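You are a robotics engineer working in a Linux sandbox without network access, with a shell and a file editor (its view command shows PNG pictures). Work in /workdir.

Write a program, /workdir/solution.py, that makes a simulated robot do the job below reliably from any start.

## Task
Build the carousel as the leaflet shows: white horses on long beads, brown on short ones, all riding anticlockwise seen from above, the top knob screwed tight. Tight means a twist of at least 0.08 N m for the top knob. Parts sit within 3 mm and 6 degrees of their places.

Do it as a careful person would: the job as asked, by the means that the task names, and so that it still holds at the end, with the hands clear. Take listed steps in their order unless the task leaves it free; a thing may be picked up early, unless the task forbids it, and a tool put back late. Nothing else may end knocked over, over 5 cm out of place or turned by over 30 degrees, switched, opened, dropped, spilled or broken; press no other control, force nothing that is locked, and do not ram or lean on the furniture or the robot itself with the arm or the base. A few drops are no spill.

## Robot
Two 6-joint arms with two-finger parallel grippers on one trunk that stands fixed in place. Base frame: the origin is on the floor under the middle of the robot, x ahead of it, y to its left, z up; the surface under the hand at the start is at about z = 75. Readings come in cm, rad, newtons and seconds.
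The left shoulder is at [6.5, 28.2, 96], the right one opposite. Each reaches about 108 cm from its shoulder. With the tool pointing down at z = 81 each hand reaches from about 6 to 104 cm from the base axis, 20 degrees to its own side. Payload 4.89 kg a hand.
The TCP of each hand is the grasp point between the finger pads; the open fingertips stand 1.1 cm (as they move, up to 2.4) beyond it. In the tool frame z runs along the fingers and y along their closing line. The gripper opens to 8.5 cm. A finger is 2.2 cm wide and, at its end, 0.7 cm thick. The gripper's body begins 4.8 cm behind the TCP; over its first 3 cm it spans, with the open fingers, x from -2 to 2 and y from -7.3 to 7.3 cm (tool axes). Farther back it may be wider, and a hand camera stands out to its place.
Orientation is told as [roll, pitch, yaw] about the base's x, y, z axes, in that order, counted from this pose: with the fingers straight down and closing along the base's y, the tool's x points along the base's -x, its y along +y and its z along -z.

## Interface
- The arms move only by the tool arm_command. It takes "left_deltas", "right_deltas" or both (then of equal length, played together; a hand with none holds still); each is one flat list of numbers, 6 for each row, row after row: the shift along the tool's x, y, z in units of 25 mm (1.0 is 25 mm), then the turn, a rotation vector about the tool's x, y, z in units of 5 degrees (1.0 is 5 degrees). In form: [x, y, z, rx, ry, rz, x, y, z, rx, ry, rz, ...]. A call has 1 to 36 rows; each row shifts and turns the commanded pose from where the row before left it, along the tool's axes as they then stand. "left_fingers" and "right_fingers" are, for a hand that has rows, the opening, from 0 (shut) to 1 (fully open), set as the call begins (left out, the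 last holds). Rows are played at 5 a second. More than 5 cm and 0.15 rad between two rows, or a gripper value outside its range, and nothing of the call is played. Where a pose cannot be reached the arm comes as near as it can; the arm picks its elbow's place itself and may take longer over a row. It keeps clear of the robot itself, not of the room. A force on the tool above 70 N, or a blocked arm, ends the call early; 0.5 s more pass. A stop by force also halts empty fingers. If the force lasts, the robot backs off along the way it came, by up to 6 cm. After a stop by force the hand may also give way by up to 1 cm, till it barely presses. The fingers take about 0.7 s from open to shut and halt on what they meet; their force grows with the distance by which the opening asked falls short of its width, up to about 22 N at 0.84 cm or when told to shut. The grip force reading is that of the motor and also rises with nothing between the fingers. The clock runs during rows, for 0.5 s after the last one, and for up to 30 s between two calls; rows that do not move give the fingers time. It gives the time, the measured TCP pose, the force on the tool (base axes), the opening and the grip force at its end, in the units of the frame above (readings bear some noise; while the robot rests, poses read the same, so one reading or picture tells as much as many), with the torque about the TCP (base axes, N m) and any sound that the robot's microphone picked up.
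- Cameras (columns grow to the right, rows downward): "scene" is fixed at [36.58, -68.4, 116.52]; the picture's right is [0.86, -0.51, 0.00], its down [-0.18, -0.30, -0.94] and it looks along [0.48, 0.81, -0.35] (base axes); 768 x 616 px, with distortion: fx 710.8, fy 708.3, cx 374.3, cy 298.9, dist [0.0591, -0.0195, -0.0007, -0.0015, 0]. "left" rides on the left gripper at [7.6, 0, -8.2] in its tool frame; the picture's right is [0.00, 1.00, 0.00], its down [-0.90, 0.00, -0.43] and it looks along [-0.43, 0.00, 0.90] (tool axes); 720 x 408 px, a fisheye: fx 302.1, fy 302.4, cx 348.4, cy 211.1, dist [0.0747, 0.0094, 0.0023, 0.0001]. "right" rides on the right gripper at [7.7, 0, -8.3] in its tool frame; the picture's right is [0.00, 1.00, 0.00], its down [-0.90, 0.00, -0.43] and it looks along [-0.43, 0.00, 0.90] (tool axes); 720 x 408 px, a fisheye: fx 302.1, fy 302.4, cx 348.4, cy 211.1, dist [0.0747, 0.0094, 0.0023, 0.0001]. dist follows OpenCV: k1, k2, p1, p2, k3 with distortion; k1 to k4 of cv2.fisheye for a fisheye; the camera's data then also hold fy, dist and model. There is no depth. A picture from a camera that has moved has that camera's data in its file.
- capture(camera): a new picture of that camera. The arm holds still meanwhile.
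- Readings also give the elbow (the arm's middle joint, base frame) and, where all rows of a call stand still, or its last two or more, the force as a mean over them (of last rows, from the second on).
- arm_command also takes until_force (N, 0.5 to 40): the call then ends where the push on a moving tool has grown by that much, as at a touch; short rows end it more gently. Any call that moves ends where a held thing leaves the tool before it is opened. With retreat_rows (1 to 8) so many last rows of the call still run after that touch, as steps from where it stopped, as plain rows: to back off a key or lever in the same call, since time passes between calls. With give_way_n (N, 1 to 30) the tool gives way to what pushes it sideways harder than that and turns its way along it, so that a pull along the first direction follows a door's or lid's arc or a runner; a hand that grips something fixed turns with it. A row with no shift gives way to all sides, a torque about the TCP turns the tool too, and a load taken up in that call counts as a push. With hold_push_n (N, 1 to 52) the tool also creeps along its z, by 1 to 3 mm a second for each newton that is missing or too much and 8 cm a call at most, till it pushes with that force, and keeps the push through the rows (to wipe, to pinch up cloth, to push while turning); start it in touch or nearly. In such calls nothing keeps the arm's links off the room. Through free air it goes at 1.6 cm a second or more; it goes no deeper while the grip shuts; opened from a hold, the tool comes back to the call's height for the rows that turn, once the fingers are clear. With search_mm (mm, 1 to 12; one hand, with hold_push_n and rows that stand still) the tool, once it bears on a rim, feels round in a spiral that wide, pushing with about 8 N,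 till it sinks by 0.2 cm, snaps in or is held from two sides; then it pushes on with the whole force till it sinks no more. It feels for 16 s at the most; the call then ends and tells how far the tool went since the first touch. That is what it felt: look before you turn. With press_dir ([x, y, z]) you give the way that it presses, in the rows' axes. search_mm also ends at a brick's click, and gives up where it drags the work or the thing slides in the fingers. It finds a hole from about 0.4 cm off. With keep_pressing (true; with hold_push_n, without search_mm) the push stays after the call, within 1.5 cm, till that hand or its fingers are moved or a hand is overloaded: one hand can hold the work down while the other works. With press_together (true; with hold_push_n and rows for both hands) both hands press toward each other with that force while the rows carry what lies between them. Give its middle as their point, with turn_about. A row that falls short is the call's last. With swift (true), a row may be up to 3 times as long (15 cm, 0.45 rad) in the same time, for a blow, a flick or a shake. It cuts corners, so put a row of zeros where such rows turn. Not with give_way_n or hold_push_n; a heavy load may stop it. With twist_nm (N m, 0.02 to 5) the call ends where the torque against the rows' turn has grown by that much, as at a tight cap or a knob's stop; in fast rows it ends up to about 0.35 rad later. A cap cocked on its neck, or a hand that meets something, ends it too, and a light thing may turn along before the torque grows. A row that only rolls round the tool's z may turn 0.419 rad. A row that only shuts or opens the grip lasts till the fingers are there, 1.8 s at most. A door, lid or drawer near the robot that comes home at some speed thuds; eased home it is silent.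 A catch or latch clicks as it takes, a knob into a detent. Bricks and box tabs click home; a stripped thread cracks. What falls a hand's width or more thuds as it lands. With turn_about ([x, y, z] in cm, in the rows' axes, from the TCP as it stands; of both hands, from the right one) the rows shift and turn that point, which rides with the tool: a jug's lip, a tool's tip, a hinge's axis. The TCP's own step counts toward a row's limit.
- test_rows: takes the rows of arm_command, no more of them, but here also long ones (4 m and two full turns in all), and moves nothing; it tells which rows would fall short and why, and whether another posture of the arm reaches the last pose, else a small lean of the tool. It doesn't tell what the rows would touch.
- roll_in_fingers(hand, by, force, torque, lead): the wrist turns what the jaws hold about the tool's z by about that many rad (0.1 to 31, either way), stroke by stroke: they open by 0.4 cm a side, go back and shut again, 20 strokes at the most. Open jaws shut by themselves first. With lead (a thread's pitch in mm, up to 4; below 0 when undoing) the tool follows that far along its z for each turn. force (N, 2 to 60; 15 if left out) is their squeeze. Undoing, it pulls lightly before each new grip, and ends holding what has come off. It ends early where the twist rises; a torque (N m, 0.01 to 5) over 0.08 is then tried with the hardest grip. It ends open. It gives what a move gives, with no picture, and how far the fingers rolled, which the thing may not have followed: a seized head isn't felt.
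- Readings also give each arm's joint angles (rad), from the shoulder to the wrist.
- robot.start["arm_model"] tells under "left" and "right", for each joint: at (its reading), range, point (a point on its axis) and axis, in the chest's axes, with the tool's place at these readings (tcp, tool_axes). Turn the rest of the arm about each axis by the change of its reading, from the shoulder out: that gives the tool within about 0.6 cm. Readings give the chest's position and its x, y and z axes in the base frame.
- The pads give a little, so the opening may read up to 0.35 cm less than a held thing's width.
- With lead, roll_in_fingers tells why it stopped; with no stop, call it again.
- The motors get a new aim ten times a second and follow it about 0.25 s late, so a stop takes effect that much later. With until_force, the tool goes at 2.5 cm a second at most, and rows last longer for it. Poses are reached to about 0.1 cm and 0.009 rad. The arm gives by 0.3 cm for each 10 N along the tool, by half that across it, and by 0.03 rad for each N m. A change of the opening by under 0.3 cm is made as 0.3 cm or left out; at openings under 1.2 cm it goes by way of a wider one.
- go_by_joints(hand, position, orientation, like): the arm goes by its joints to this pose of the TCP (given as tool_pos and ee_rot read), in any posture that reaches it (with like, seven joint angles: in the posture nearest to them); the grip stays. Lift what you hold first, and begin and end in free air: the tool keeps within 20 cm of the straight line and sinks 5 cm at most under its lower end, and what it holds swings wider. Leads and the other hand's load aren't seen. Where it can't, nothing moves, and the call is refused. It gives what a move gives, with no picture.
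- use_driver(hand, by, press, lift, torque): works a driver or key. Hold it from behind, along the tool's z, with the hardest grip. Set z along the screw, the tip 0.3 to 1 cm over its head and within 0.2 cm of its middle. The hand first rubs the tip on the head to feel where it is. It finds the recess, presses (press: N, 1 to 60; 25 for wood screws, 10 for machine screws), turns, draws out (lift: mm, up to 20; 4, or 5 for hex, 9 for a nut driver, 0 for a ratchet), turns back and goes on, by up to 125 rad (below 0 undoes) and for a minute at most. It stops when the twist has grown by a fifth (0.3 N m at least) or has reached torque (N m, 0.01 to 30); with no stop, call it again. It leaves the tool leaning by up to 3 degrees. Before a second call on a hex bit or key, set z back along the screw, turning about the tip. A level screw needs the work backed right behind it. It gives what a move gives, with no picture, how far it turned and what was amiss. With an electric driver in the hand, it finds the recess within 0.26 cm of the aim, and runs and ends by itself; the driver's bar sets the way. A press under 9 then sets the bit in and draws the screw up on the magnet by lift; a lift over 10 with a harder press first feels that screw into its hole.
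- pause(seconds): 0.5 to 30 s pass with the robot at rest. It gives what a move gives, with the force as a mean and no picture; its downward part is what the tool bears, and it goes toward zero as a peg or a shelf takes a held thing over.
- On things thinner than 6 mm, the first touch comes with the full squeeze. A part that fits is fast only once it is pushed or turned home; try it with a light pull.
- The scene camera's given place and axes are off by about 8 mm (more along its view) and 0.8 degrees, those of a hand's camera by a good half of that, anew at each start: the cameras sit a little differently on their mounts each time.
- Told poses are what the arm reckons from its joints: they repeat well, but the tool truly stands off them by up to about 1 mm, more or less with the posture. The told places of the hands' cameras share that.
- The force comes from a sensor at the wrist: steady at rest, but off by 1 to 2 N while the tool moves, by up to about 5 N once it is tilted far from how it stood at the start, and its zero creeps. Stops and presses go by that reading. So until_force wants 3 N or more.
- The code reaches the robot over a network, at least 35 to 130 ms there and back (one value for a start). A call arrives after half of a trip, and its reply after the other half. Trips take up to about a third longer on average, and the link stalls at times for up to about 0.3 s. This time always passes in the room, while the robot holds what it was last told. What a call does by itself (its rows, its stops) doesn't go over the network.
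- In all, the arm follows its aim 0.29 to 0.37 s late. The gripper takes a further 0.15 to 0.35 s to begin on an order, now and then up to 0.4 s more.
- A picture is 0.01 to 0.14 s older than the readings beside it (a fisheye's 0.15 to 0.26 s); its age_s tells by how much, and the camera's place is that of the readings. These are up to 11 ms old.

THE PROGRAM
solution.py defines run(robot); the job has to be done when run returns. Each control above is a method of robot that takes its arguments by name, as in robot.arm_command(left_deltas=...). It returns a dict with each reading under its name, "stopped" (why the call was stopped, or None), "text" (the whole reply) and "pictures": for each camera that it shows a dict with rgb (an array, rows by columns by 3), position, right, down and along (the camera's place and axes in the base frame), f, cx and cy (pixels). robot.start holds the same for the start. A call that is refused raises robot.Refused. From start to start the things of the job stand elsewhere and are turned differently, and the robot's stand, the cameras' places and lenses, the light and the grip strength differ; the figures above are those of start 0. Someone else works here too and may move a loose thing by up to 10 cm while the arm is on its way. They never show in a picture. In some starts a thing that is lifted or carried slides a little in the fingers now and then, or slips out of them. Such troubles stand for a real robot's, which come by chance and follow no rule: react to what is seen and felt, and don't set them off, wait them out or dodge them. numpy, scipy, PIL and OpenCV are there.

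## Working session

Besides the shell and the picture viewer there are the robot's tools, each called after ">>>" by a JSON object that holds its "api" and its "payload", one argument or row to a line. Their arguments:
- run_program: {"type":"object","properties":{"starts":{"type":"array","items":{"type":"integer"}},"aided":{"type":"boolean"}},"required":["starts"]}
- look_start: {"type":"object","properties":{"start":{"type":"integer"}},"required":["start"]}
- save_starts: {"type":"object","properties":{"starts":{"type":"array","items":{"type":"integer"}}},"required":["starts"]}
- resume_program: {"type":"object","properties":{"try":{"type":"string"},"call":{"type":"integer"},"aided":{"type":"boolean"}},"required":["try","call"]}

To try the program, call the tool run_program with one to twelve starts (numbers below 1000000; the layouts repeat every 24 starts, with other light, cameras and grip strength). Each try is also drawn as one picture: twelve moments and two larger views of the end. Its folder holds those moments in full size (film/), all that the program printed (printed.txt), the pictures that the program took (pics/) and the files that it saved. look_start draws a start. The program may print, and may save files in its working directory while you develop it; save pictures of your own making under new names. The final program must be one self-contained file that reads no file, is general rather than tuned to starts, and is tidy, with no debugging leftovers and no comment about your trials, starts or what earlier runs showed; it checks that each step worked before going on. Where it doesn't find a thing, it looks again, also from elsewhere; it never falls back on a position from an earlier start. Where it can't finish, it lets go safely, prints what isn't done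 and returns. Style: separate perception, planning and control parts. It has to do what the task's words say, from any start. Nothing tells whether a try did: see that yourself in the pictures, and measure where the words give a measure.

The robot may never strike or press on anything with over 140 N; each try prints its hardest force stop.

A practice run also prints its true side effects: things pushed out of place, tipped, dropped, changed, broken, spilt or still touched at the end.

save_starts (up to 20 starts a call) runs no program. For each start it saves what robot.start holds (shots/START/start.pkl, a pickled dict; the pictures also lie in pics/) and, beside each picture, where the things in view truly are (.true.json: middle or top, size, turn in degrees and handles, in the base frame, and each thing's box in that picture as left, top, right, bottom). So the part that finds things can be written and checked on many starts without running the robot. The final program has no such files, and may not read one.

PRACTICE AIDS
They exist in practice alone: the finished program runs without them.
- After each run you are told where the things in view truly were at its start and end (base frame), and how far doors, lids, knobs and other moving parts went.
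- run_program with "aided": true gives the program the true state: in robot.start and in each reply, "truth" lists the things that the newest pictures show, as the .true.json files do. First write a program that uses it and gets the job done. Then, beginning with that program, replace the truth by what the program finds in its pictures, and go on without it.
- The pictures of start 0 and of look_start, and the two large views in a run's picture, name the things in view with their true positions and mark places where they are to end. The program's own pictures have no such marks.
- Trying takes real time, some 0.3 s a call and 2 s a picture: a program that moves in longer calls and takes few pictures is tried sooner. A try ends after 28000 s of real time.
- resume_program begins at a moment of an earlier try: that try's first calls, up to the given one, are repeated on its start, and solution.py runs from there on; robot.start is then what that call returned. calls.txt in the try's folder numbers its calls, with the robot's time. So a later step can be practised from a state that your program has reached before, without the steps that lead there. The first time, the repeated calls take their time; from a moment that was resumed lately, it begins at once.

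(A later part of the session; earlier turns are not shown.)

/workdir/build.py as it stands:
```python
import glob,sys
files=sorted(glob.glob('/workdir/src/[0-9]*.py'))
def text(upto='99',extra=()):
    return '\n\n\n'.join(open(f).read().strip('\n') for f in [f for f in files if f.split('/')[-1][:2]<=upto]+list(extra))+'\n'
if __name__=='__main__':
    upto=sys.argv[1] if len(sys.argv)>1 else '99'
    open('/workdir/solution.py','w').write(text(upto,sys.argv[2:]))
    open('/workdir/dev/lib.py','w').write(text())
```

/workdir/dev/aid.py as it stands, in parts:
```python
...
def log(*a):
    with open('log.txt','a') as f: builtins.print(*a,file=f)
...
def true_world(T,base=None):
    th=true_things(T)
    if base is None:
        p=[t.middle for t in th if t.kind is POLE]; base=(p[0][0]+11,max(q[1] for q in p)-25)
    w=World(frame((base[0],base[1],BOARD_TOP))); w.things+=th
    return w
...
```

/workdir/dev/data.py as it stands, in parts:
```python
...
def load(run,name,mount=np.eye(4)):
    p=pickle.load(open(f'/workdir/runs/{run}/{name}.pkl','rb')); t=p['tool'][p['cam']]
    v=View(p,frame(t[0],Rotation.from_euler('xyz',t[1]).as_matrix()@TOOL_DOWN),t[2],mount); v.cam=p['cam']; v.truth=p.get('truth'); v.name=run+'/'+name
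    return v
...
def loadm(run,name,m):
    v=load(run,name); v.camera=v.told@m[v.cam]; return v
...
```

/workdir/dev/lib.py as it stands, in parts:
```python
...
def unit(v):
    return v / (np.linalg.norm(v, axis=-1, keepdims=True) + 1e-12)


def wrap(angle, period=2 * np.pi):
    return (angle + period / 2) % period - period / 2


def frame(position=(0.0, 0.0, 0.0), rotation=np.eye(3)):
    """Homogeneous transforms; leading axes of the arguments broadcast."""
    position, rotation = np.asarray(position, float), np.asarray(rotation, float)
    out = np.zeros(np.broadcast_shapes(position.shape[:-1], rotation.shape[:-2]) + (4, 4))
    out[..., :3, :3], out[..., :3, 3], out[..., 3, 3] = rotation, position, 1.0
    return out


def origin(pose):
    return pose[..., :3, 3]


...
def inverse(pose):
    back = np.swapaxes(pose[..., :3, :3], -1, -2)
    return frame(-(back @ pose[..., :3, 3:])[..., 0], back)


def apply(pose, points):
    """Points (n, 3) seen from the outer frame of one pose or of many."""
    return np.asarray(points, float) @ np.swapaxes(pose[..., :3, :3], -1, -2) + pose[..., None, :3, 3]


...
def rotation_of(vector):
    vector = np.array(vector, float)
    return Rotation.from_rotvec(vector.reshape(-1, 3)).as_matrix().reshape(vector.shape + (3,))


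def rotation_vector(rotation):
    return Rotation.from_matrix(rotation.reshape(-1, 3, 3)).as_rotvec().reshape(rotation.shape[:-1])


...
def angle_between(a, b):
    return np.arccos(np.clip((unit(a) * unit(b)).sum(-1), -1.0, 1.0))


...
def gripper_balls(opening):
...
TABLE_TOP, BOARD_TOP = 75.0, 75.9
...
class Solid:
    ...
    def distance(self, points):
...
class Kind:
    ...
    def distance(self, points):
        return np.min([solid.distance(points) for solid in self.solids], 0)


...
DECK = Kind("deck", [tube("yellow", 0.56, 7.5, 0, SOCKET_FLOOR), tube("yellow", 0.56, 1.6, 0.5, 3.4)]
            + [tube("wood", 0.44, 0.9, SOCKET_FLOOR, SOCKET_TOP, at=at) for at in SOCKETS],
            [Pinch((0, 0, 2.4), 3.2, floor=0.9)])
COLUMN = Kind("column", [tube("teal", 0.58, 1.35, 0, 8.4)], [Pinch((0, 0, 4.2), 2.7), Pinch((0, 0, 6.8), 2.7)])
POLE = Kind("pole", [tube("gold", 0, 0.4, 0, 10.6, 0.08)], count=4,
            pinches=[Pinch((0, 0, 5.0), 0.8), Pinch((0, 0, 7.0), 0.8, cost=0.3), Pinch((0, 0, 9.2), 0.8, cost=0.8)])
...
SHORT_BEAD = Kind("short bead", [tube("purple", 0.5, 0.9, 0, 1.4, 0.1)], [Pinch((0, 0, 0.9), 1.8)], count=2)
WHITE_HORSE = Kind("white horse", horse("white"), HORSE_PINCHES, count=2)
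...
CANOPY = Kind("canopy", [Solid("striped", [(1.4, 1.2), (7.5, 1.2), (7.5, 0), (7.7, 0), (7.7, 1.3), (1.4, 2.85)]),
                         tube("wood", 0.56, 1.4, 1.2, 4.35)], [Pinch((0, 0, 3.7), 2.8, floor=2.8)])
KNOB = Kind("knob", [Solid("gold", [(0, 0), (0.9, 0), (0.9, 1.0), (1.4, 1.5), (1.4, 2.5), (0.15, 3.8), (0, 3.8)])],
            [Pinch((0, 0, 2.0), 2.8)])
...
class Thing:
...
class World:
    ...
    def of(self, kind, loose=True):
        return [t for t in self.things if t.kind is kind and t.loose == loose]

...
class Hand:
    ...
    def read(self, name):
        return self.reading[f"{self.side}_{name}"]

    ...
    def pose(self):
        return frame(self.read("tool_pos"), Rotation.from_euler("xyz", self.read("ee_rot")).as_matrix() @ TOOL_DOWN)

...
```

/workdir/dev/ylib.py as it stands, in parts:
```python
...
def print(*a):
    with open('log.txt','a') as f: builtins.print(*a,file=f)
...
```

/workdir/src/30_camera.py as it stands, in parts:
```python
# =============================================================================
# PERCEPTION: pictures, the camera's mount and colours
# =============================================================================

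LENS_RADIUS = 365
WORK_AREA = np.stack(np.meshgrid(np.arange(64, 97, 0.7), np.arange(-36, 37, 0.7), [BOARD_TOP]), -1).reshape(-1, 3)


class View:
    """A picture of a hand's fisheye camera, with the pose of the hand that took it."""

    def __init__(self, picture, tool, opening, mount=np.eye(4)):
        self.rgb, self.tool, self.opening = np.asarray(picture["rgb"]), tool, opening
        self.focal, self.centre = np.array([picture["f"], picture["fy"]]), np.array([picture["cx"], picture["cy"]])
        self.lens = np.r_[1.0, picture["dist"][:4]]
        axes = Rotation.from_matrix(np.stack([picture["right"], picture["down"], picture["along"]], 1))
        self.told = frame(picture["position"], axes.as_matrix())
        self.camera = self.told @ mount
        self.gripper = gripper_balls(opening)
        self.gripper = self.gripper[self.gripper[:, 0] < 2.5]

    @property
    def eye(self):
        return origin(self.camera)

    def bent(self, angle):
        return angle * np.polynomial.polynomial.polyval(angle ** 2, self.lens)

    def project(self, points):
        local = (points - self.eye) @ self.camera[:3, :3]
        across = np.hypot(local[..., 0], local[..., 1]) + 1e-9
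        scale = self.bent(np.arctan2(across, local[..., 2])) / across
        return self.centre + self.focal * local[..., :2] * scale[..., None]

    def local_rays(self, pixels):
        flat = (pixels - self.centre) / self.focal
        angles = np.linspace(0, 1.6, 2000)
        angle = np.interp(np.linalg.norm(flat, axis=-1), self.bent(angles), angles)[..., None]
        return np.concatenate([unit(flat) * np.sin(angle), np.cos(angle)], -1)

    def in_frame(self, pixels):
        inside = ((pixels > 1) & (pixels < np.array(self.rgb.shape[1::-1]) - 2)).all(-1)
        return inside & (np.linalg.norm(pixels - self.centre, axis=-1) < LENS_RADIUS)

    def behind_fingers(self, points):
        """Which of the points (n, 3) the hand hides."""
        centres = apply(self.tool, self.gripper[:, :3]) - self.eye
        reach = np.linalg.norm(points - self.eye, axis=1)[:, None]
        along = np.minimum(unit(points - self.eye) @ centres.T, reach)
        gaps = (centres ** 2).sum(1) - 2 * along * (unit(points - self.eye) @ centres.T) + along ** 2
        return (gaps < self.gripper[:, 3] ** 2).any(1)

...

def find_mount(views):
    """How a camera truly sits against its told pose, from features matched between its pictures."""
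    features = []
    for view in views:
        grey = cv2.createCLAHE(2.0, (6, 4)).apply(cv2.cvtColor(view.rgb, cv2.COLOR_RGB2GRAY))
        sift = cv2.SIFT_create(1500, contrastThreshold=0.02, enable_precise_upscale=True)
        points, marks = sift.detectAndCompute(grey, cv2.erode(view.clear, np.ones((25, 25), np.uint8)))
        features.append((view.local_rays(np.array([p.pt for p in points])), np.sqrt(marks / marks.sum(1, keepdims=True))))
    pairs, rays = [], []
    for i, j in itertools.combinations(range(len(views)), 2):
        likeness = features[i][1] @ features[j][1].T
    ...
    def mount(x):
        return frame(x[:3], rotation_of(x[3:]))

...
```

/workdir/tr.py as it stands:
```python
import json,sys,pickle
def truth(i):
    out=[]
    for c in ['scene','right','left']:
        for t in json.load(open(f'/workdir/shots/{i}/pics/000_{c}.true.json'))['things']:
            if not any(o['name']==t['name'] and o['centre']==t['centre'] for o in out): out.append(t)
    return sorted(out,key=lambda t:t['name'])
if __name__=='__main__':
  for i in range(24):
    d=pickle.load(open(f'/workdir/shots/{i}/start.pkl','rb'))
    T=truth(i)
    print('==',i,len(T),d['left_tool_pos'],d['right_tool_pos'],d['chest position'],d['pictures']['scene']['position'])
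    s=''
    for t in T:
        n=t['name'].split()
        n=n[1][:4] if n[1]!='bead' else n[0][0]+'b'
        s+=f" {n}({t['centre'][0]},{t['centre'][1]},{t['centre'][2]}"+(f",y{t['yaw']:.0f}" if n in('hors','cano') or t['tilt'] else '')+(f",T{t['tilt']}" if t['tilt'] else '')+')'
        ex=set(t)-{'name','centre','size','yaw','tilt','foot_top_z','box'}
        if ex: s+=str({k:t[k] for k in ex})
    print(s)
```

View /workdir/start0/pics/000_scene.png

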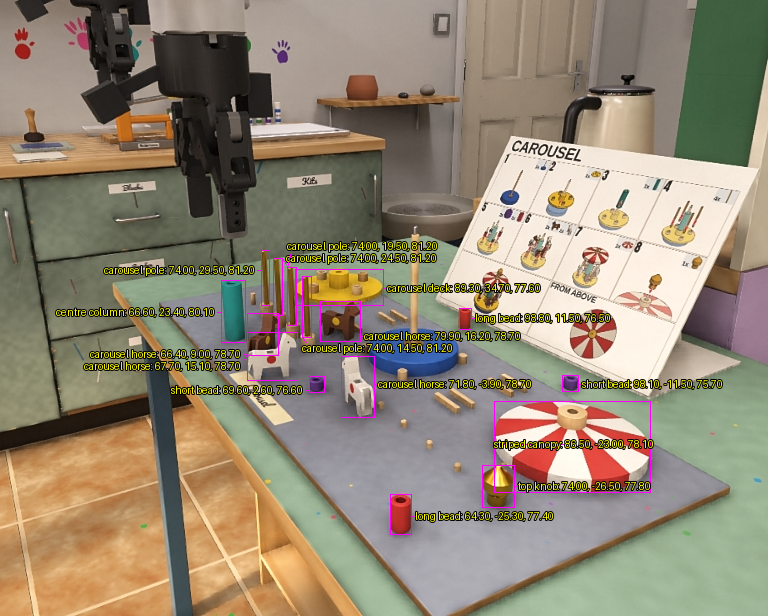

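View /workdir/v/a.png

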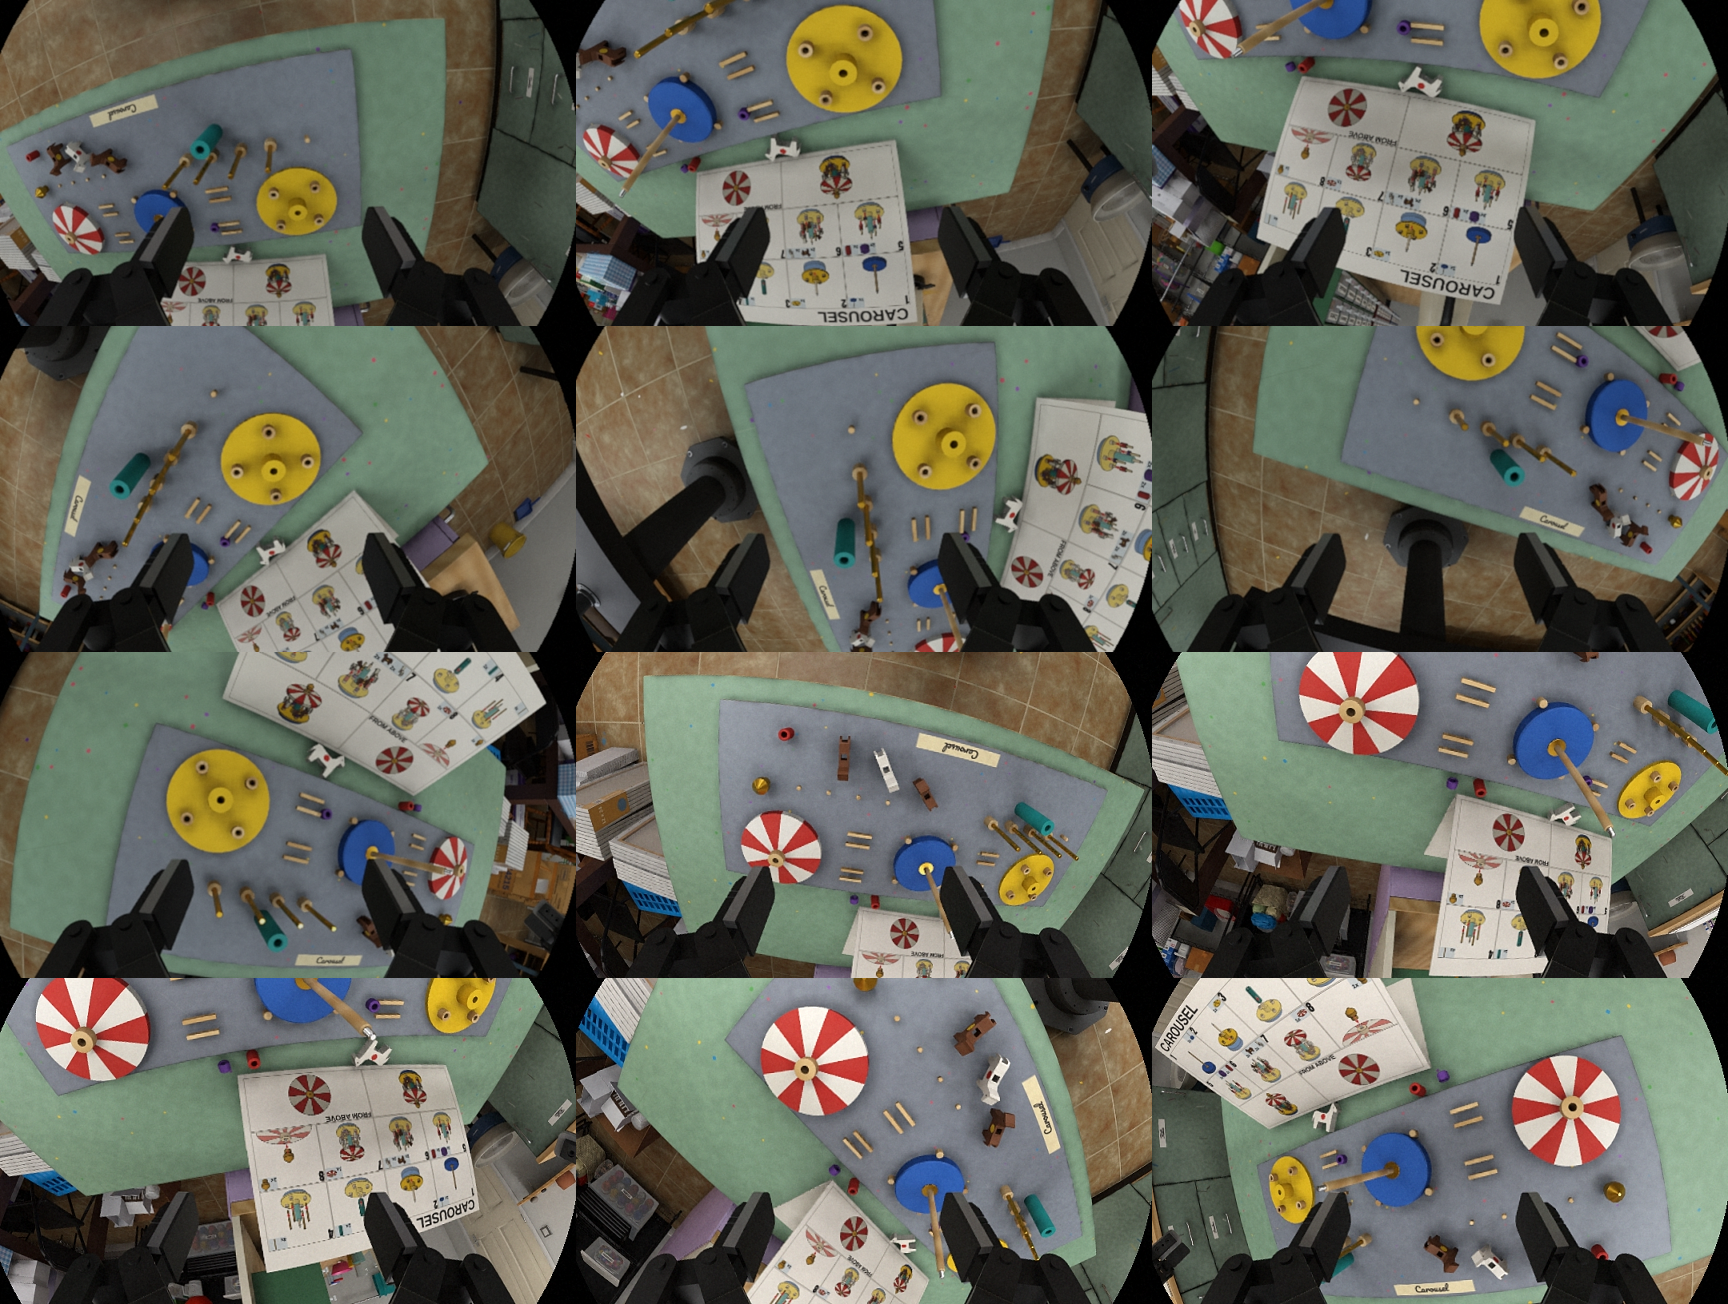

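```bash
cd /workdir && python - <<'E'
import pickle,cv2,numpy as np
N=[('006','deck_pre'),('006','deck_held'),('006','deck_hov2'),('006','col_hov2'),('007','pole_pre'),('007','pole_hov2'),('007','bead_pre'),('007','bead_hov2'),('008','horse_pre'),('008','horse_hov2'),('008','can_hov2'),('008','knob_hov')]
ims=[pickle.load(open(f'runs/{r}_start0/{n}.pkl','rb'))['rgb'][:,:,::-1] for r,n in N]
ims=[cv2.resize(i,(612,347)) for i in ims]
cv2.imwrite('v/a.png',np.vstack([np.hstack(ims[i:i+3]) for i in range(0,12,3)]))
E
```

```text
(no output)
```

View /workdir/v/a.png

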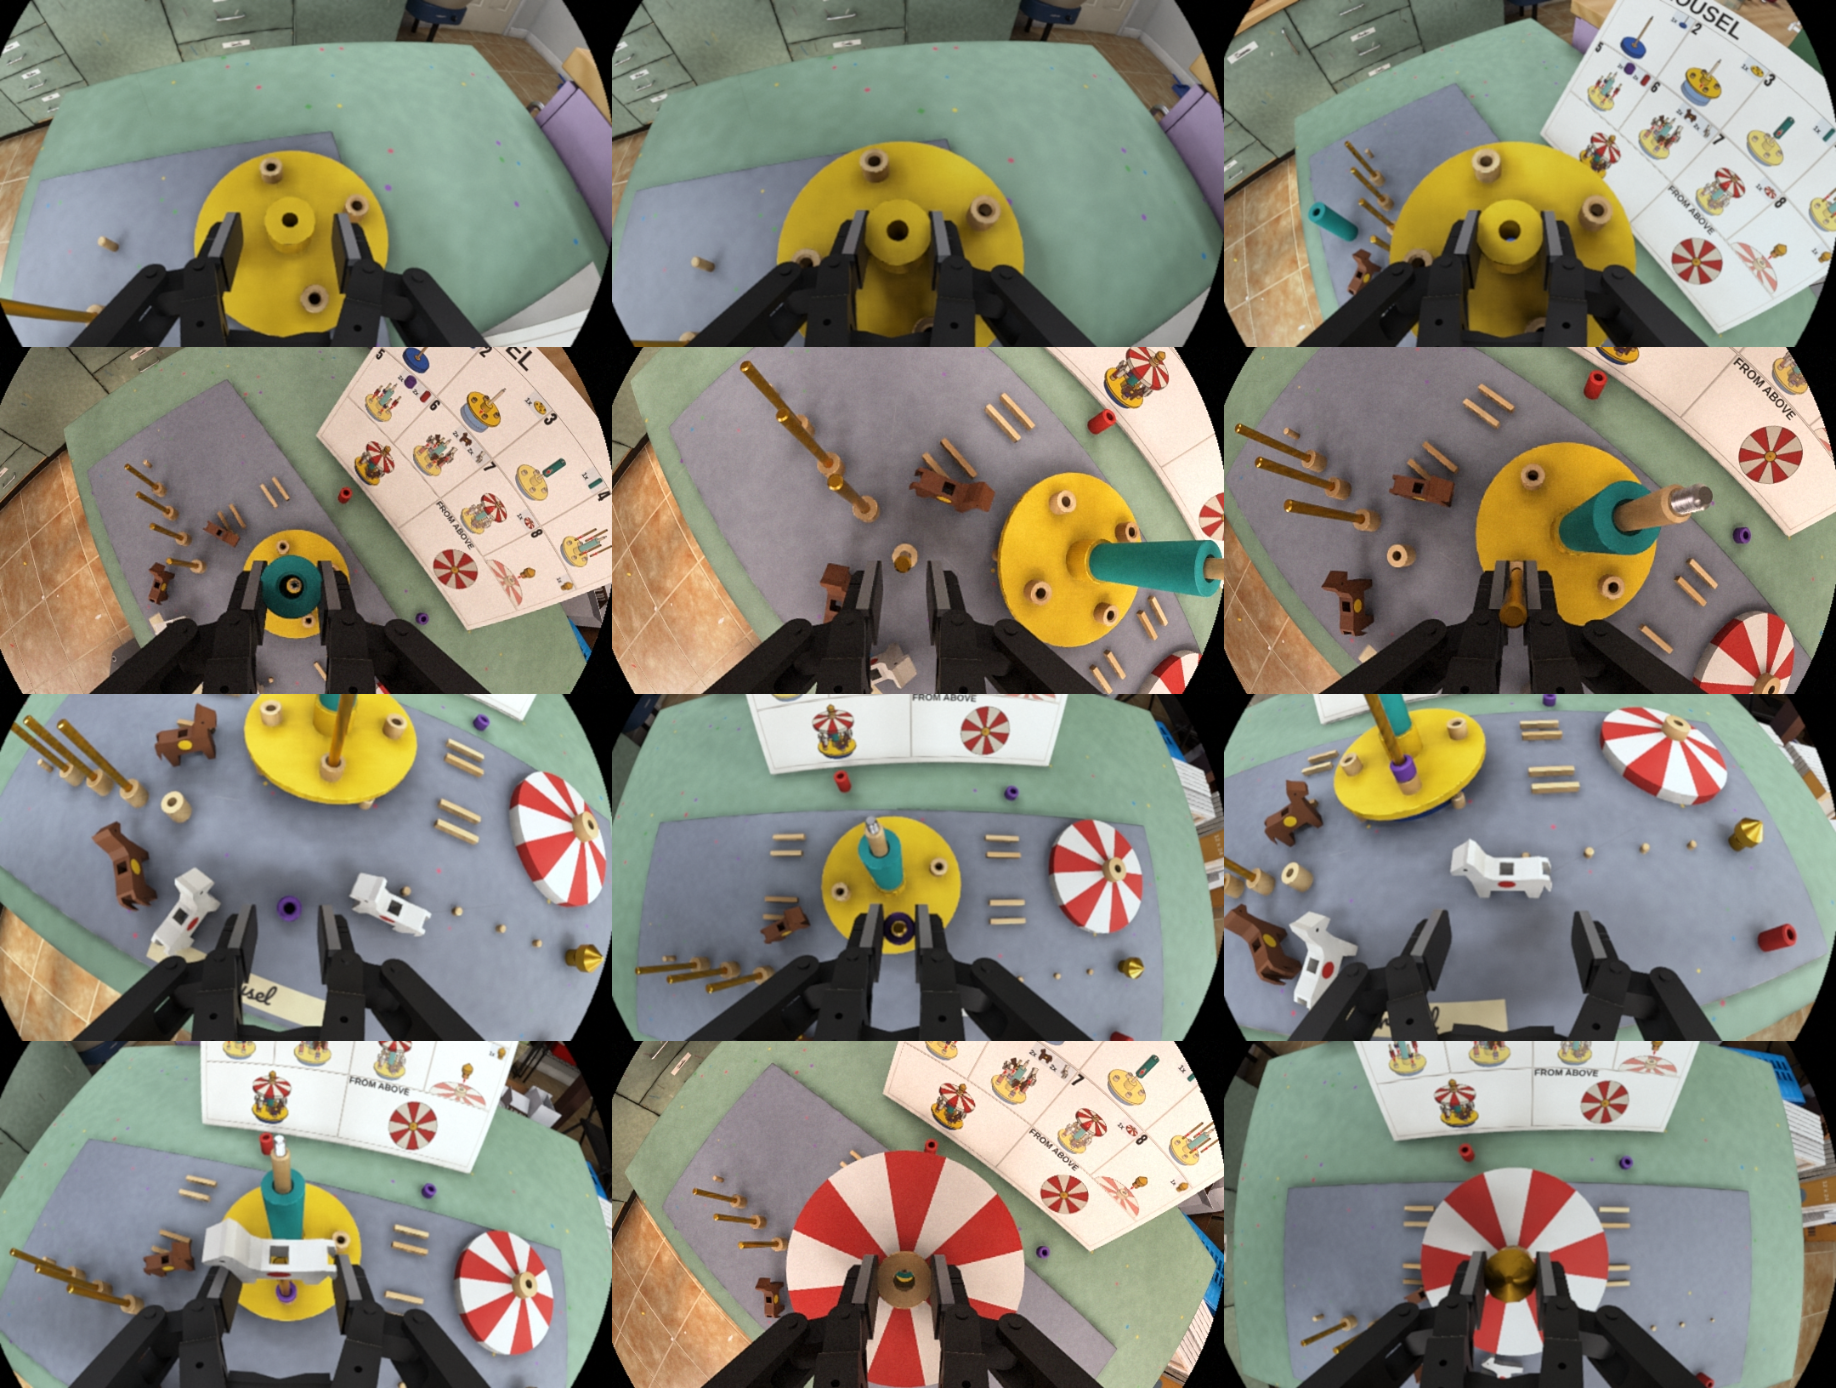

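```bash
cd /workdir && cat dev/col1.py && cat > dev/c2.py <<'E'
from data import *
L=pickle.load(open('/workdir/dev/col1.pkl','rb'))
print(type(L),len(L))
import collections
D=collections.defaultdict(list)
for r in (L if isinstance(L,list) else sum(L.values(),[])): D[str(r[0])].append(r[1])
for k,v in D.items():
    v=np.array(v); h=np.degrees(np.arctan2(v[:,2],v[:,1])); m=np.median(h); h=m+wrap(h-m,360); s=np.hypot(v[:,1],v[:,2])
    q=[2,10,50,90,98]
    print(k.ljust(7),len(v),'hue',np.percentile(h,q).round(0),'sat',np.percentile(s,q),'br',np.percentile(v[:,0],q))
# board reference per picture
for run in ['006_start0','007_start0','008_start0']:
    for f in sorted(glob.glob(f'/workdir/runs/{run}/*.pkl')):
        n=os.path.basename(f)[:-4]
        if n.endswith('_s') or n=='mount': continue
        v=load(run,n); raw=np.log(cv2.GaussianBlur(v.rgb.astype(np.float32),(0,0),.8)+12)@np.array([[1/3,1,-.5],[1/3,-1,-.5],[1/3,0,1]],np.float32)
        print(v.cam[0],n,(raw-v.tints)[200,300],end=' | ')
    print()
E
cd dev && python c2.py
```

```text
from data import *
rows=[]
for s in (0,7,11,14,20,22):
    V,m=survey(f'004_start{s}'); w=full_truth(s,V)
    for i,v in enumerate(V):
        if i%7 in(0,1,3,6): rows+=[(l,x,s*2+i//7) for l,x in labelled(v,w,200)]
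pickle.dump(rows,open('/workdir/dev/col1.pkl','wb'))
<class 'list'> 135613
blue    11083 hue [ 11. 115. 123. 125. 286.] sat [0.09 0.41 0.83 0.91 0.94] br [-1.15 -0.81 -0.32 -0.24 -0.12]
wood    17757 hue [-74. -69. -66. -61. -45.] sat [0.05 0.22 0.47 0.62 0.86] br [-0.78 -0.5  -0.13  0.13  0.25]
table   4181 hue [-140. -137. -133. -122.  -67.] sat [0.11 0.17 0.2  0.22 0.25] br [-0.33 -0.17  0.02  0.15  0.34]
board   68272 hue [-163.  -91.    5.  143.  171.] sat [0.   0.   0.01 0.05 0.25] br [-0.47 -0.28 -0.08  0.04  0.12]
gold    8545 hue [-77. -76. -72. -66. -62.] sat [0.14 0.45 0.94 1.27 1.38] br [-0.95 -0.84 -0.66 -0.22  0.02]
brown   3812 hue [-73. -57. -52. -49. -45.] sat [0.22 0.51 0.7  0.83 1.03] br [-1.51 -1.18 -0.8  -0.44 -0.31]
yellow  4062 hue [-84. -83. -82. -80. -76.] sat [0.75 1.19 1.44 1.6  1.8 ] br [-0.56 -0.33 -0.13 -0.03  0.04]
white   4024 hue [-94. -76. -68. -60. -43.] sat [0.08 0.11 0.15 0.19 0.37] br [-0.54 -0.25  0.24  0.44  0.52]
label   336 hue [-145.  -79.  -74.  -56.   25.] sat [0.01 0.02 0.23 0.3  0.32] br [-0.16 -0.07  0.27  0.43  0.45]
teal    3357 hue [156. 157. 157. 159. 189.] sat [0.25 0.76 1.06 1.21 1.26] br [-1.58 -0.92 -0.6  -0.22 -0.11]
red     2960 hue [-50. -36. -32. -30. -28.] sat [0.16 0.58 1.23 1.42 1.63] br [-1.65 -1.15 -0.8  -0.38 -0.13]
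purple  2505 hue [-57.  35.  45.  50.  59.] sat [0.03 0.16 0.5  0.65 0.8 ] br [-1.3  -1.01 -0.55 -0.23  0.03]
striped 3287 hue [-83. -70. -42. -33. -32.] sat [0.09 0.13 0.41 1.29 1.35] br [-0.54 -0.45  0.17  0.5   0.56]
knob    1432 hue [-81. -79. -75. -69. -62.] sat [0.17 0.47 1.14 1.51 1.63] br [-1.12 -0.87 -0.52  0.04  0.26]
r col_held [ 5.17  0.07 -0.  ] | r col_hov [4.94 0.07 0.  ] | r col_hov2 [ 4.91  0.07 -0.  ] | r col_out [4.82 0.06 0.  ] | r col_pre [ 5.18  0.06 -0.  ] | r col_seat [4.94 0.06 0.  ] | l deck_held [ 5.13 -0.05  0.11] | l deck_hov [ 5.05 -0.05  0.12] | l deck_hov2 [ 4.96 -0.05  0.13] | l deck_out [ 5.1  -0.05  0.12] | l deck_pre [ 5.21 -0.05  0.11] | l deck_seat [ 5.07 -0.05  0.12] | l look0 [ 5.13 -0.04  0.1 ] | 
l bead_held [ 5.11 -0.05  0.11] | l bead_hov [ 4.87 -0.05  0.11] | l bead_hov2 [ 4.97 -0.05  0.11] | l bead_out [ 5.   -0.05  0.11] | l bead_pre [ 5.13 -0.04  0.11] | l bead_seat [ 5.03 -0.05  0.11] | r drag1 [ 4.88  0.07 -0.  ] | r pole_held [ 5.04  0.06 -0.01] | r pole_hov [ 4.84  0.07 -0.  ] | r pole_hov2 [ 4.89  0.07 -0.  ] | r pole_out [ 4.9   0.07 -0.  ] | r pole_pre [ 5.05  0.07 -0.  ] | r pole_seat [4.91 0.07 0.  ] | 
r can_held [ 4.98  0.07 -0.01] | r can_hov [5.01 0.07 0.  ] | r can_hov2 [5.04 0.07 0.  ] | r can_out [ 5.07  0.07 -0.  ] | r can_pre [ 4.97  0.07 -0.01] | r can_seat [5.03 0.07 0.  ] | l horse_held [ 5.04 -0.04  0.11] | l horse_hov [ 5.   -0.05  0.12] | l horse_hov2 [ 5.07 -0.05  0.12] | l horse_out [ 5.05 -0.04  0.12] | l horse_pre [ 5.11 -0.04  0.11] | l horse_seat [ 5.01 -0.05  0.12] | l horse_srch [ 5.02 -0.05  0.12] | l knob_held [ 5.03 -0.04  0.11] | l knob_hov [ 5.07 -0.04  0.11] | l knob_pre [ 5.08 -0.04  0.11] | l knob_seat [ 5.09 -0.04  0.1 ] | 
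```

```bash
cd /workdir && python - <<'E'
s=open('src/30_camera.py').read()
s=s.replace('''[BOARD_TOP]), -1).reshape(-1, 3)
''','''[BOARD_TOP]), -1).reshape(-1, 3)
COLOURS = {  # ranges of hue (degrees), saturation and brightness
    "blue": ((112, 134), (0.5, 9), (-9, 9)),
    "teal": ((148, 166), (0.65, 9), (-9, 9)),
    "purple": ((30, 56), (0.3, 9), (-9, 9)),
    "red": ((-39, -25), (0.7, 9), (-9, 9)),
    "brown": ((-58, -46), (0.45, 1.0), (-9, -0.35)),
    "wood": ((-72, -58), (0.3, 0.75), (-0.65, 9)),
    "gold": ((-78, -63), (0.7, 9), (-9, 9)),
    "yellow": ((-87, -79), (1.0, 9), (-9, 9)),
    "white": ((-90, -50), (0.095, 0.2), (-0.3, 9)),
    "steel": ((-180, 180), (0.001, 0.3), (-9, 9)),
}
''',1)
s=s.replace('''        self.gripper = gripper_balls(opening)
        self.gripper = self.gripper[self.gripper[:, 0] < 2.5]
''','''        self.gripper = gripper_balls(opening)
        self.gripper = self.gripper[self.gripper[:, 0] < 2.5]
        self.shades = {}
''')
s=s.replace('''

def find_mount''','''
    def shade(self, colour):
        """How well each pixel matches a colour, from 0 to 1."""
        if colour == "striped":
            return np.maximum(self.shade("red"), self.shade("white"))
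        if colour not in self.shades:
            brightness, a, b = np.moveaxis(self.tints, -1, 0)
            saturation = np.hypot(a, b) + 1e-3
            hues, saturations, brightnesses = COLOURS[colour]
            ramps = ((np.degrees(np.arctan2(b, a)), hues, 2.5 + 1.5 / saturation),
                     (np.log(saturation), np.log(saturations, dtype=np.float32), 0.45), (brightness, brightnesses, 0.25))
            self.shades[colour] = np.prod([np.clip(1 + np.minimum(value - low, high - value) / soft, 0, 1)
                                           for value, (low, high), soft in ramps], 0)
        return self.shades[colour]

    @functools.cached_property
    def slopes(self):
        smooth = cv2.GaussianBlur(self.rgb.astype(np.float32), (0, 0), 0.6)
        return cv2.Scharr(smooth, -1, 1, 0, scale=1 / 32), cv2.Scharr(smooth, -1, 0, 1, scale=1 / 32)


def find_mount''',1)
open('src/30_camera.py','w').write(s)
open('src/35_fit.py','w').write('''# =============================================================================
# PERCEPTION: fitting a part's shape to the edges in pictures
# =============================================================================

RANDOM = np.random.default_rng(0)


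def pierced(solids, pose, eye, points, near, far, depth):
    """Which rays from eye through points go deeper than depth into a solid, between near and far beyond the points."""
    points, eye = apply(inverse(pose), points), apply(inverse(pose), [eye])
    rays = unit(points - eye) + 1e-9
    hit = np.zeros(len(points), bool)
    for solid in solids:
        ends = np.sort([(solid.low - points) / rays, (solid.high - points) / rays], axis=0)
        first, last = np.maximum(ends[0].max(1), near), np.minimum(ends[1].min(1), far)
        rows = np.nonzero((first < last) & ~hit)[0]
        if len(rows):
            steps = np.linspace(first[rows], last[rows], 3 + min(int((last - first)[rows].max() / 0.12), 60), axis=1)
            hit[rows] = (solid.distance(points[rows, None] + steps[..., None] * rays[rows, None]) < -depth).any(1)
    return hit


def unhidden(view, thing, points, others):
    """Which points of a thing are in the picture, with neither the hand nor another thing before them."""
    seen = view.in_frame(view.project(points)) & ~view.behind_fingers(points)
    for other in others:
        lines = np.array([thing.middle, other.middle]) - view.eye
        cones = np.arcsin(np.minimum(1.0, (thing.kind.radius, other.kind.radius) / np.linalg.norm(lines, axis=1)))
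        if other is not thing and seen.any() and (angle_between(*lines) < cones.sum() or cones.max() > 1.5):
            reach = np.linalg.norm(points[seen] - view.eye, axis=1)
            seen[seen] = ~pierced(other.kind.solids, other.pose, view.eye, points[seen], -reach, -0.3, -0.03)
    return seen


@dataclass
class Trace:
    """Places on a part's edges as one view shows them, each with the nearby edges of the picture."""
    pixels: np.ndarray
    normals: np.ndarray
    outer: np.ndarray       # on the outline against another colour
    levers: np.ndarray      # pixels along the normal for each unit of the pose's six freedoms
    offsets: np.ndarray     # of the picture's edges along the normal
    weights: np.ndarray


def visible_edges(view, thing, others):
    """Points, tangents and outward directions of the edges in view; their colours, and which are outlines."""
    eye = apply(inverse(thing.pose), [view.eye])[0]
    spacing = 3.5 * np.linalg.norm(eye - thing.kind.middle) / view.focal[0]
    parts = [solid.edges(eye, spacing) for solid in thing.kind.solids]
    colours = np.repeat([solid.colour for solid in thing.kind.solids], [len(part) for part in parts])
    edges = np.concatenate(parts)
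    points, tangents, outward = apply(thing.pose, edges[:, 0]), *(unit(edges[:, i]) @ thing.pose[:3, :3].T for i in (1, 2))
    across = np.cross(tangents, unit(points - view.eye))
    seen = (np.linalg.norm(across, axis=1) > 0.3) & unhidden(view, thing, points, others)
    across = unit(across) * np.sign((across * outward).sum(1))[:, None]
    seen[seen] = ~pierced(thing.kind.solids, thing.pose, view.eye, points[seen], -99, -0.1, 0.035)
    outer = seen.copy()
    for colour in set(colours):
        alike, rows = [s for s in thing.kind.solids if s.colour == colour], np.nonzero(seen & (colours == colour))[0]
        beside = edges[rows, 0] + 0.2 * unit(edges[rows, 2])
        seen[rows] = np.min([solid.distance(beside) for solid in alike], 0) > 0.16
        outer[rows] = ~pierced(alike, thing.pose, view.eye, points[rows] + 0.7 * spacing * across[rows], -99, 99, 0.0)
    return points[seen], across[seen], colours[seen], outer[seen]


def trace(view, thing, others, pivot, spread, wide):
    points, across, colours, outer = visible_edges(view, thing, others)
    if len(points) < 4:
        return None
    pixels = view.project(points)
    rates = (view.project(points[:, None] + 0.01 * np.eye(3)) - pixels[:, None]) / 0.01
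    tangents = unit(np.einsum("ni,nij->nj", np.cross(across, points - view.eye), rates))
    normals = tangents[:, ::-1] * (1, -1)
    normals *= np.sign(np.einsum("ni,nij,nj->n", across, rates, normals))[:, None]
    pull = np.einsum("nij,nj->ni", rates, normals)
    levers = np.c_[pull @ pivot[:3, :3], np.cross(points - origin(pivot), pull) @ pivot[:3, :3]] * spread

    reach = int(np.clip(2.7 * np.linalg.norm(levers, axis=1).max() * wide, 3, 50)) + 3
    steps = np.arange(-reach, reach + 0.1, 0.5)
    spots = (pixels[:, None] + steps[:, None] * normals[:, None]).astype(np.float32)
    slopes = np.stack([cv2.remap(image, spots, None, cv2.INTER_CUBIC) for image in view.slopes], -1)
    steep, askew = (((slopes * way[:, None, None]).sum(-1) ** 2).sum(-1) for way in (normals, tangents))
    slope = np.sqrt(steep)
    shade = np.zeros_like(slope)
    for colour in set(colours):
        shade[colours == colour] = cv2.remap(view.shade(colour), spots[colours == colour], None, cv2.INTER_LINEAR)
    inside = np.maximum(np.roll(shade, 3, 1), np.roll(shade, 6, 1))
    outside = np.minimum(np.roll(shade, -4, 1), np.roll(shade, -7, 1))
    fitting = np.where(outer[:, None], (0.12 + 0.88 * inside) * (1 - 0.6 * outside), 0.05 + 0.45 * np.maximum(inside, outside))
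    before, after = np.roll(slope, 1, 1), np.roll(slope, -1, 1)
    peak = (slope > before) & (slope >= after) & (np.abs(steps) <= reach - 3)
    weights = peak * fitting * steep / (steep + 25) * np.clip(1.2 - 2 * askew / (steep + 1), 0, 1)
    offsets = steps + 0.25 * (after - before) / np.maximum(2 * slope - before - after, 1e-6)
    best = np.argsort(-weights, 1)[:, :6]
    return Trace(pixels, normals, outer, levers, np.take_along_axis(offsets, best, 1), np.take_along_axis(weights, best, 1))


def best_shift(traces, start, wide):
    """The change of pose, in units of its spread, that lays the traces best on the picture's edges."""
    levers, offsets, weights = (np.concatenate([getattr(t, name) for t in traces]) for name in ("levers", "offsets", "weights"))
    worth = min(1.0, 80 / len(levers))

    def matches(shifts, blur, rows=slice(None)):
        return weights[rows] * np.exp(-0.5 * ((offsets[rows] - ((shifts - start) @ levers[rows].T)[..., None]) / blur) ** 2)

    def scores(shifts, blur, rows=slice(None)):
        return matches(shifts, blur, rows).max(2).mean(1) * len(levers) * worth - 0.5 * (shifts ** 2).sum(1)

    blur, shifts = 1.3, start[None]
    if wide:
        blur = max(1.3, 0.3 * np.median(np.linalg.norm(levers, axis=1)))
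        trials = 1.2 * RANDOM.normal(size=(900, 6)) * np.abs(levers).any(0)
        shifts = np.vstack([start, trials[np.argsort(-scores(trials, blur, slice(None, None, len(levers) // 200 + 1)))[:12]]])
    for blur in np.geomspace(blur, 0.7, 10):
        shares = matches(shifts, blur)
        shares *= worth / blur ** 2 / (0.35 + shares.sum(2, keepdims=True))
        stiffness = np.einsum("sn,ni,nj->sij", shares.sum(2), levers, levers, optimize=True) + np.eye(6)
        pull = (shares * (offsets + (levers @ start)[:, None])).sum(2) @ levers
        shifts = np.linalg.solve(stiffness, pull[..., None])[..., 0]
    best = np.argmax(scores(shifts, 0.9))
    return shifts[best], np.linalg.inv(stiffness[best])


@dataclass
class Fit:
    pose: np.ndarray
    support: float = 0.0    # share of the visible outline that lies on fitting edges
    seen: int = 0           # places of the outline in view
    doubt: np.ndarray = None


def fit(thing, views, others, pivot, spread):
    """The pose near the thing's own that suits the views; spread is its freedom along and about the pivot's axes."""
    trial, shift = Thing(thing.kind, thing.pose), np.zeros(6)
    others = [other for other in others if other is not thing]
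    for wide in (True, False, False):
        traces = [t for t in (trace(view, trial, others, pivot, spread, wide) for view in views) if t]
        if not traces:
            return Fit(thing.pose)
        last, (shift, doubt) = shift, best_shift(traces, shift, wide)
        trial.pose = pivot @ frame((shift * spread)[:3], rotation_of((shift * spread)[3:])) @ inverse(pivot) @ thing.pose
        if not wide and max(np.abs(t.levers @ (shift - last)).max() for t in traces) < 0.7:
            break
    hits = np.concatenate([(t.weights * (np.abs(t.offsets - (t.levers @ (shift - last))[:, None]) < 1.3)).max(1)[t.outer]
                           for t in traces])
    return Fit(trial.pose, np.minimum(1.0, hits / 0.6).sum() / (len(hits) + 2), len(hits), np.sqrt(np.diag(doubt)) * spread)
''')
E
python build.py && cat >> dev/data.py <<'E'
def overlay(v,things,others=(),size=520,pad=14,box=None,ticks=False):
    tr=[trace(v,t,[o for o in others if o is not t and np.linalg.norm(o.middle-t.middle)>.5],np.eye(4),np.ones(6)*.01,False) for t in things]; tr=[t for t in tr if t]
    P=np.vstack([t.pixels for t in tr]) if tr else v.project(np.array([t.middle for t in things]))
    c=(P.min(0)+P.max(0))/2; h=(P.max(0)-P.min(0)).max()/2+pad
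    if box is not None: c,h=np.array(box[:2],float),box[2]
    k=size/(2*h); M=np.array([[k,0,size/2-k*c[0]],[0,k,size/2-k*c[1]]])
    im=cv2.warpAffine(v.rgb[:,:,::-1],M,(size,size),flags=cv2.INTER_CUBIC)
    for t in tr:
        for p,n,o,off,w in zip(t.pixels,t.normals,t.outer,t.offsets,t.weights):
            q=M@np.r_[p,1]; good=(w*(np.abs(off)<1.3)).max()>(.3 if o else .12)
            cv2.circle(im,tuple(int(x*8) for x in q),10,((0,255,0) if good else (0,0,255)) if o else ((255,255,0) if good else (255,0,255)),-1,cv2.LINE_AA,3)
    return im
def sheet(ims,cols,name='a'):
    ims=list(ims)
    while len(ims)%cols: ims.append(ims[0]*0)
    cv2.imwrite(f'/workdir/v/{name}.png',np.vstack([np.hstack(ims[i:i+cols]) for i in range(0,len(ims),cols)]))
def label(im,s):
    for i,l in enumerate(s.split('\n')):
        cv2.putText(im,l,(4,15+15*i),0,.45,(0,0,0),3,cv2.LINE_AA); cv2.putText(im,l,(4,15+15*i),0,.45,(255,255,255),1,cv2.LINE_AA)
    return im
def diff(a,b,kind):
    r=np.degrees(rotation_vector(a[:3,:3]@b[:3,:3].T))
    return 10*(apply(a,[kind.middle])[0]-apply(b,[kind.middle])[0]),r
E
cat > dev/f1.py <<'E'
from data import *
m=pickle.load(open('/workdir/runs/005_start0/mount.pkl','rb'))
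ims=[]
for run,n,kind in [('006','deck_pre',DECK),('006','deck_held',DECK),('006','col_pre',COLUMN),('006','col_hov2',COLUMN),('007','pole_pre',POLE),('007','pole_held',POLE),('007','bead_pre',SHORT_BEAD),('007','bead_held',SHORT_BEAD),('008','horse_pre',WHITE_HORSE),('008','horse_held',WHITE_HORSE),('008','can_pre',CANOPY),('008','knob_pre',KNOB)]:
    v=loadm(run+'_start0',n,m); w=true_world(v.truth,(85,4.5)); t=min(w.of(kind),key=lambda t:np.linalg.norm(t.middle-origin(v.tool)))
    t0=time.time(); f=fit(t,[v],w.things,frame(t.middle),np.array([.3,.3,.02,.005,.005,.08]) if 'pre' in n else np.array([.2,.2,.2,.04,.04,.05])); 
    print(n,'%.2fs'%(time.time()-t0),*diff(f.pose,t.pose,kind),'sup %.2f'%f.support,f.seen,f.doubt*[10,10,10,57,57,57])
    ims.append(label(overlay(v,[Thing(kind,f.pose)],w.things,470),n))
sheet(ims,4)
E
cd dev && python f1.py
```

```text
deck_pre 0.12s [ 1.01 -0.63 -0.19] [-0.15  0.04  0.42] sup 0.85 193 [0.1  0.13 0.18 0.2  0.2  0.15]
deck_held 0.11s [ 0.87 -0.23 -0.51] [ 0.08  0.08 -0.31] sup 0.75 179 [0.13 0.16 0.32 0.27 0.23 0.18]
col_pre 0.06s [-0.7  -0.26  0.17] [ 0.04 -0.06  0.02] sup 0.84 48 [0.21 0.21 0.19 0.25 0.26 4.56]
col_hov2 0.07s [-1.09  0.14  2.66] [-0.55  0.32  0.  ] sup 0.73 62 [0.12 0.13 0.41 0.16 0.16 2.85]
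pole_pre 0.06s [-0.83 -0.71 -0.01] [-0.01  0.03  0.  ] sup 0.59 29 [0.2  0.22 0.2  0.21 0.2  4.56]
pole_held 0.06s [-0.73 -0.13 -0.87] [ 0.6  -0.25 -0.  ] sup 0.73 28 [0.23 0.19 0.82 0.18 0.24 2.85]
bead_pre 0.07s [ 1.04 -0.76 -0.04] [ 0.02 -0.06 -0.01] sup 0.78 77 [0.11 0.13 0.2  0.27 0.27 4.56]
bead_held 0.07s [ 0.96 -0.79 -1.46] [-3.84 -0.71 -0.13] sup 0.76 77 [0.08 0.1  0.85 0.76 0.75 2.84]
horse_pre 0.10s [ 0.78 -0.54 -0.02] [-0.09  0.01  0.29] sup 0.84 197 [0.13 0.08 0.18 0.22 0.24 0.33]
horse_held 0.10s [ 1.17 -0.87 -0.48] [ 2.48 -0.28  0.23] sup 0.80 193 [0.13 0.08 0.37 0.42 0.32 0.26]
can_pre 0.08s [-1.09 -0.49  0.47] [ 0.04  0.13 -0.  ] sup 0.88 131 [0.1  0.13 0.16 0.16 0.16 4.56]
knob_pre 0.06s [ 0.36 -0.78 -0.17] [-0.04 -0.    0.  ] sup 0.94 42 [0.12 0.11 0.2  0.27 0.28 4.56]
```

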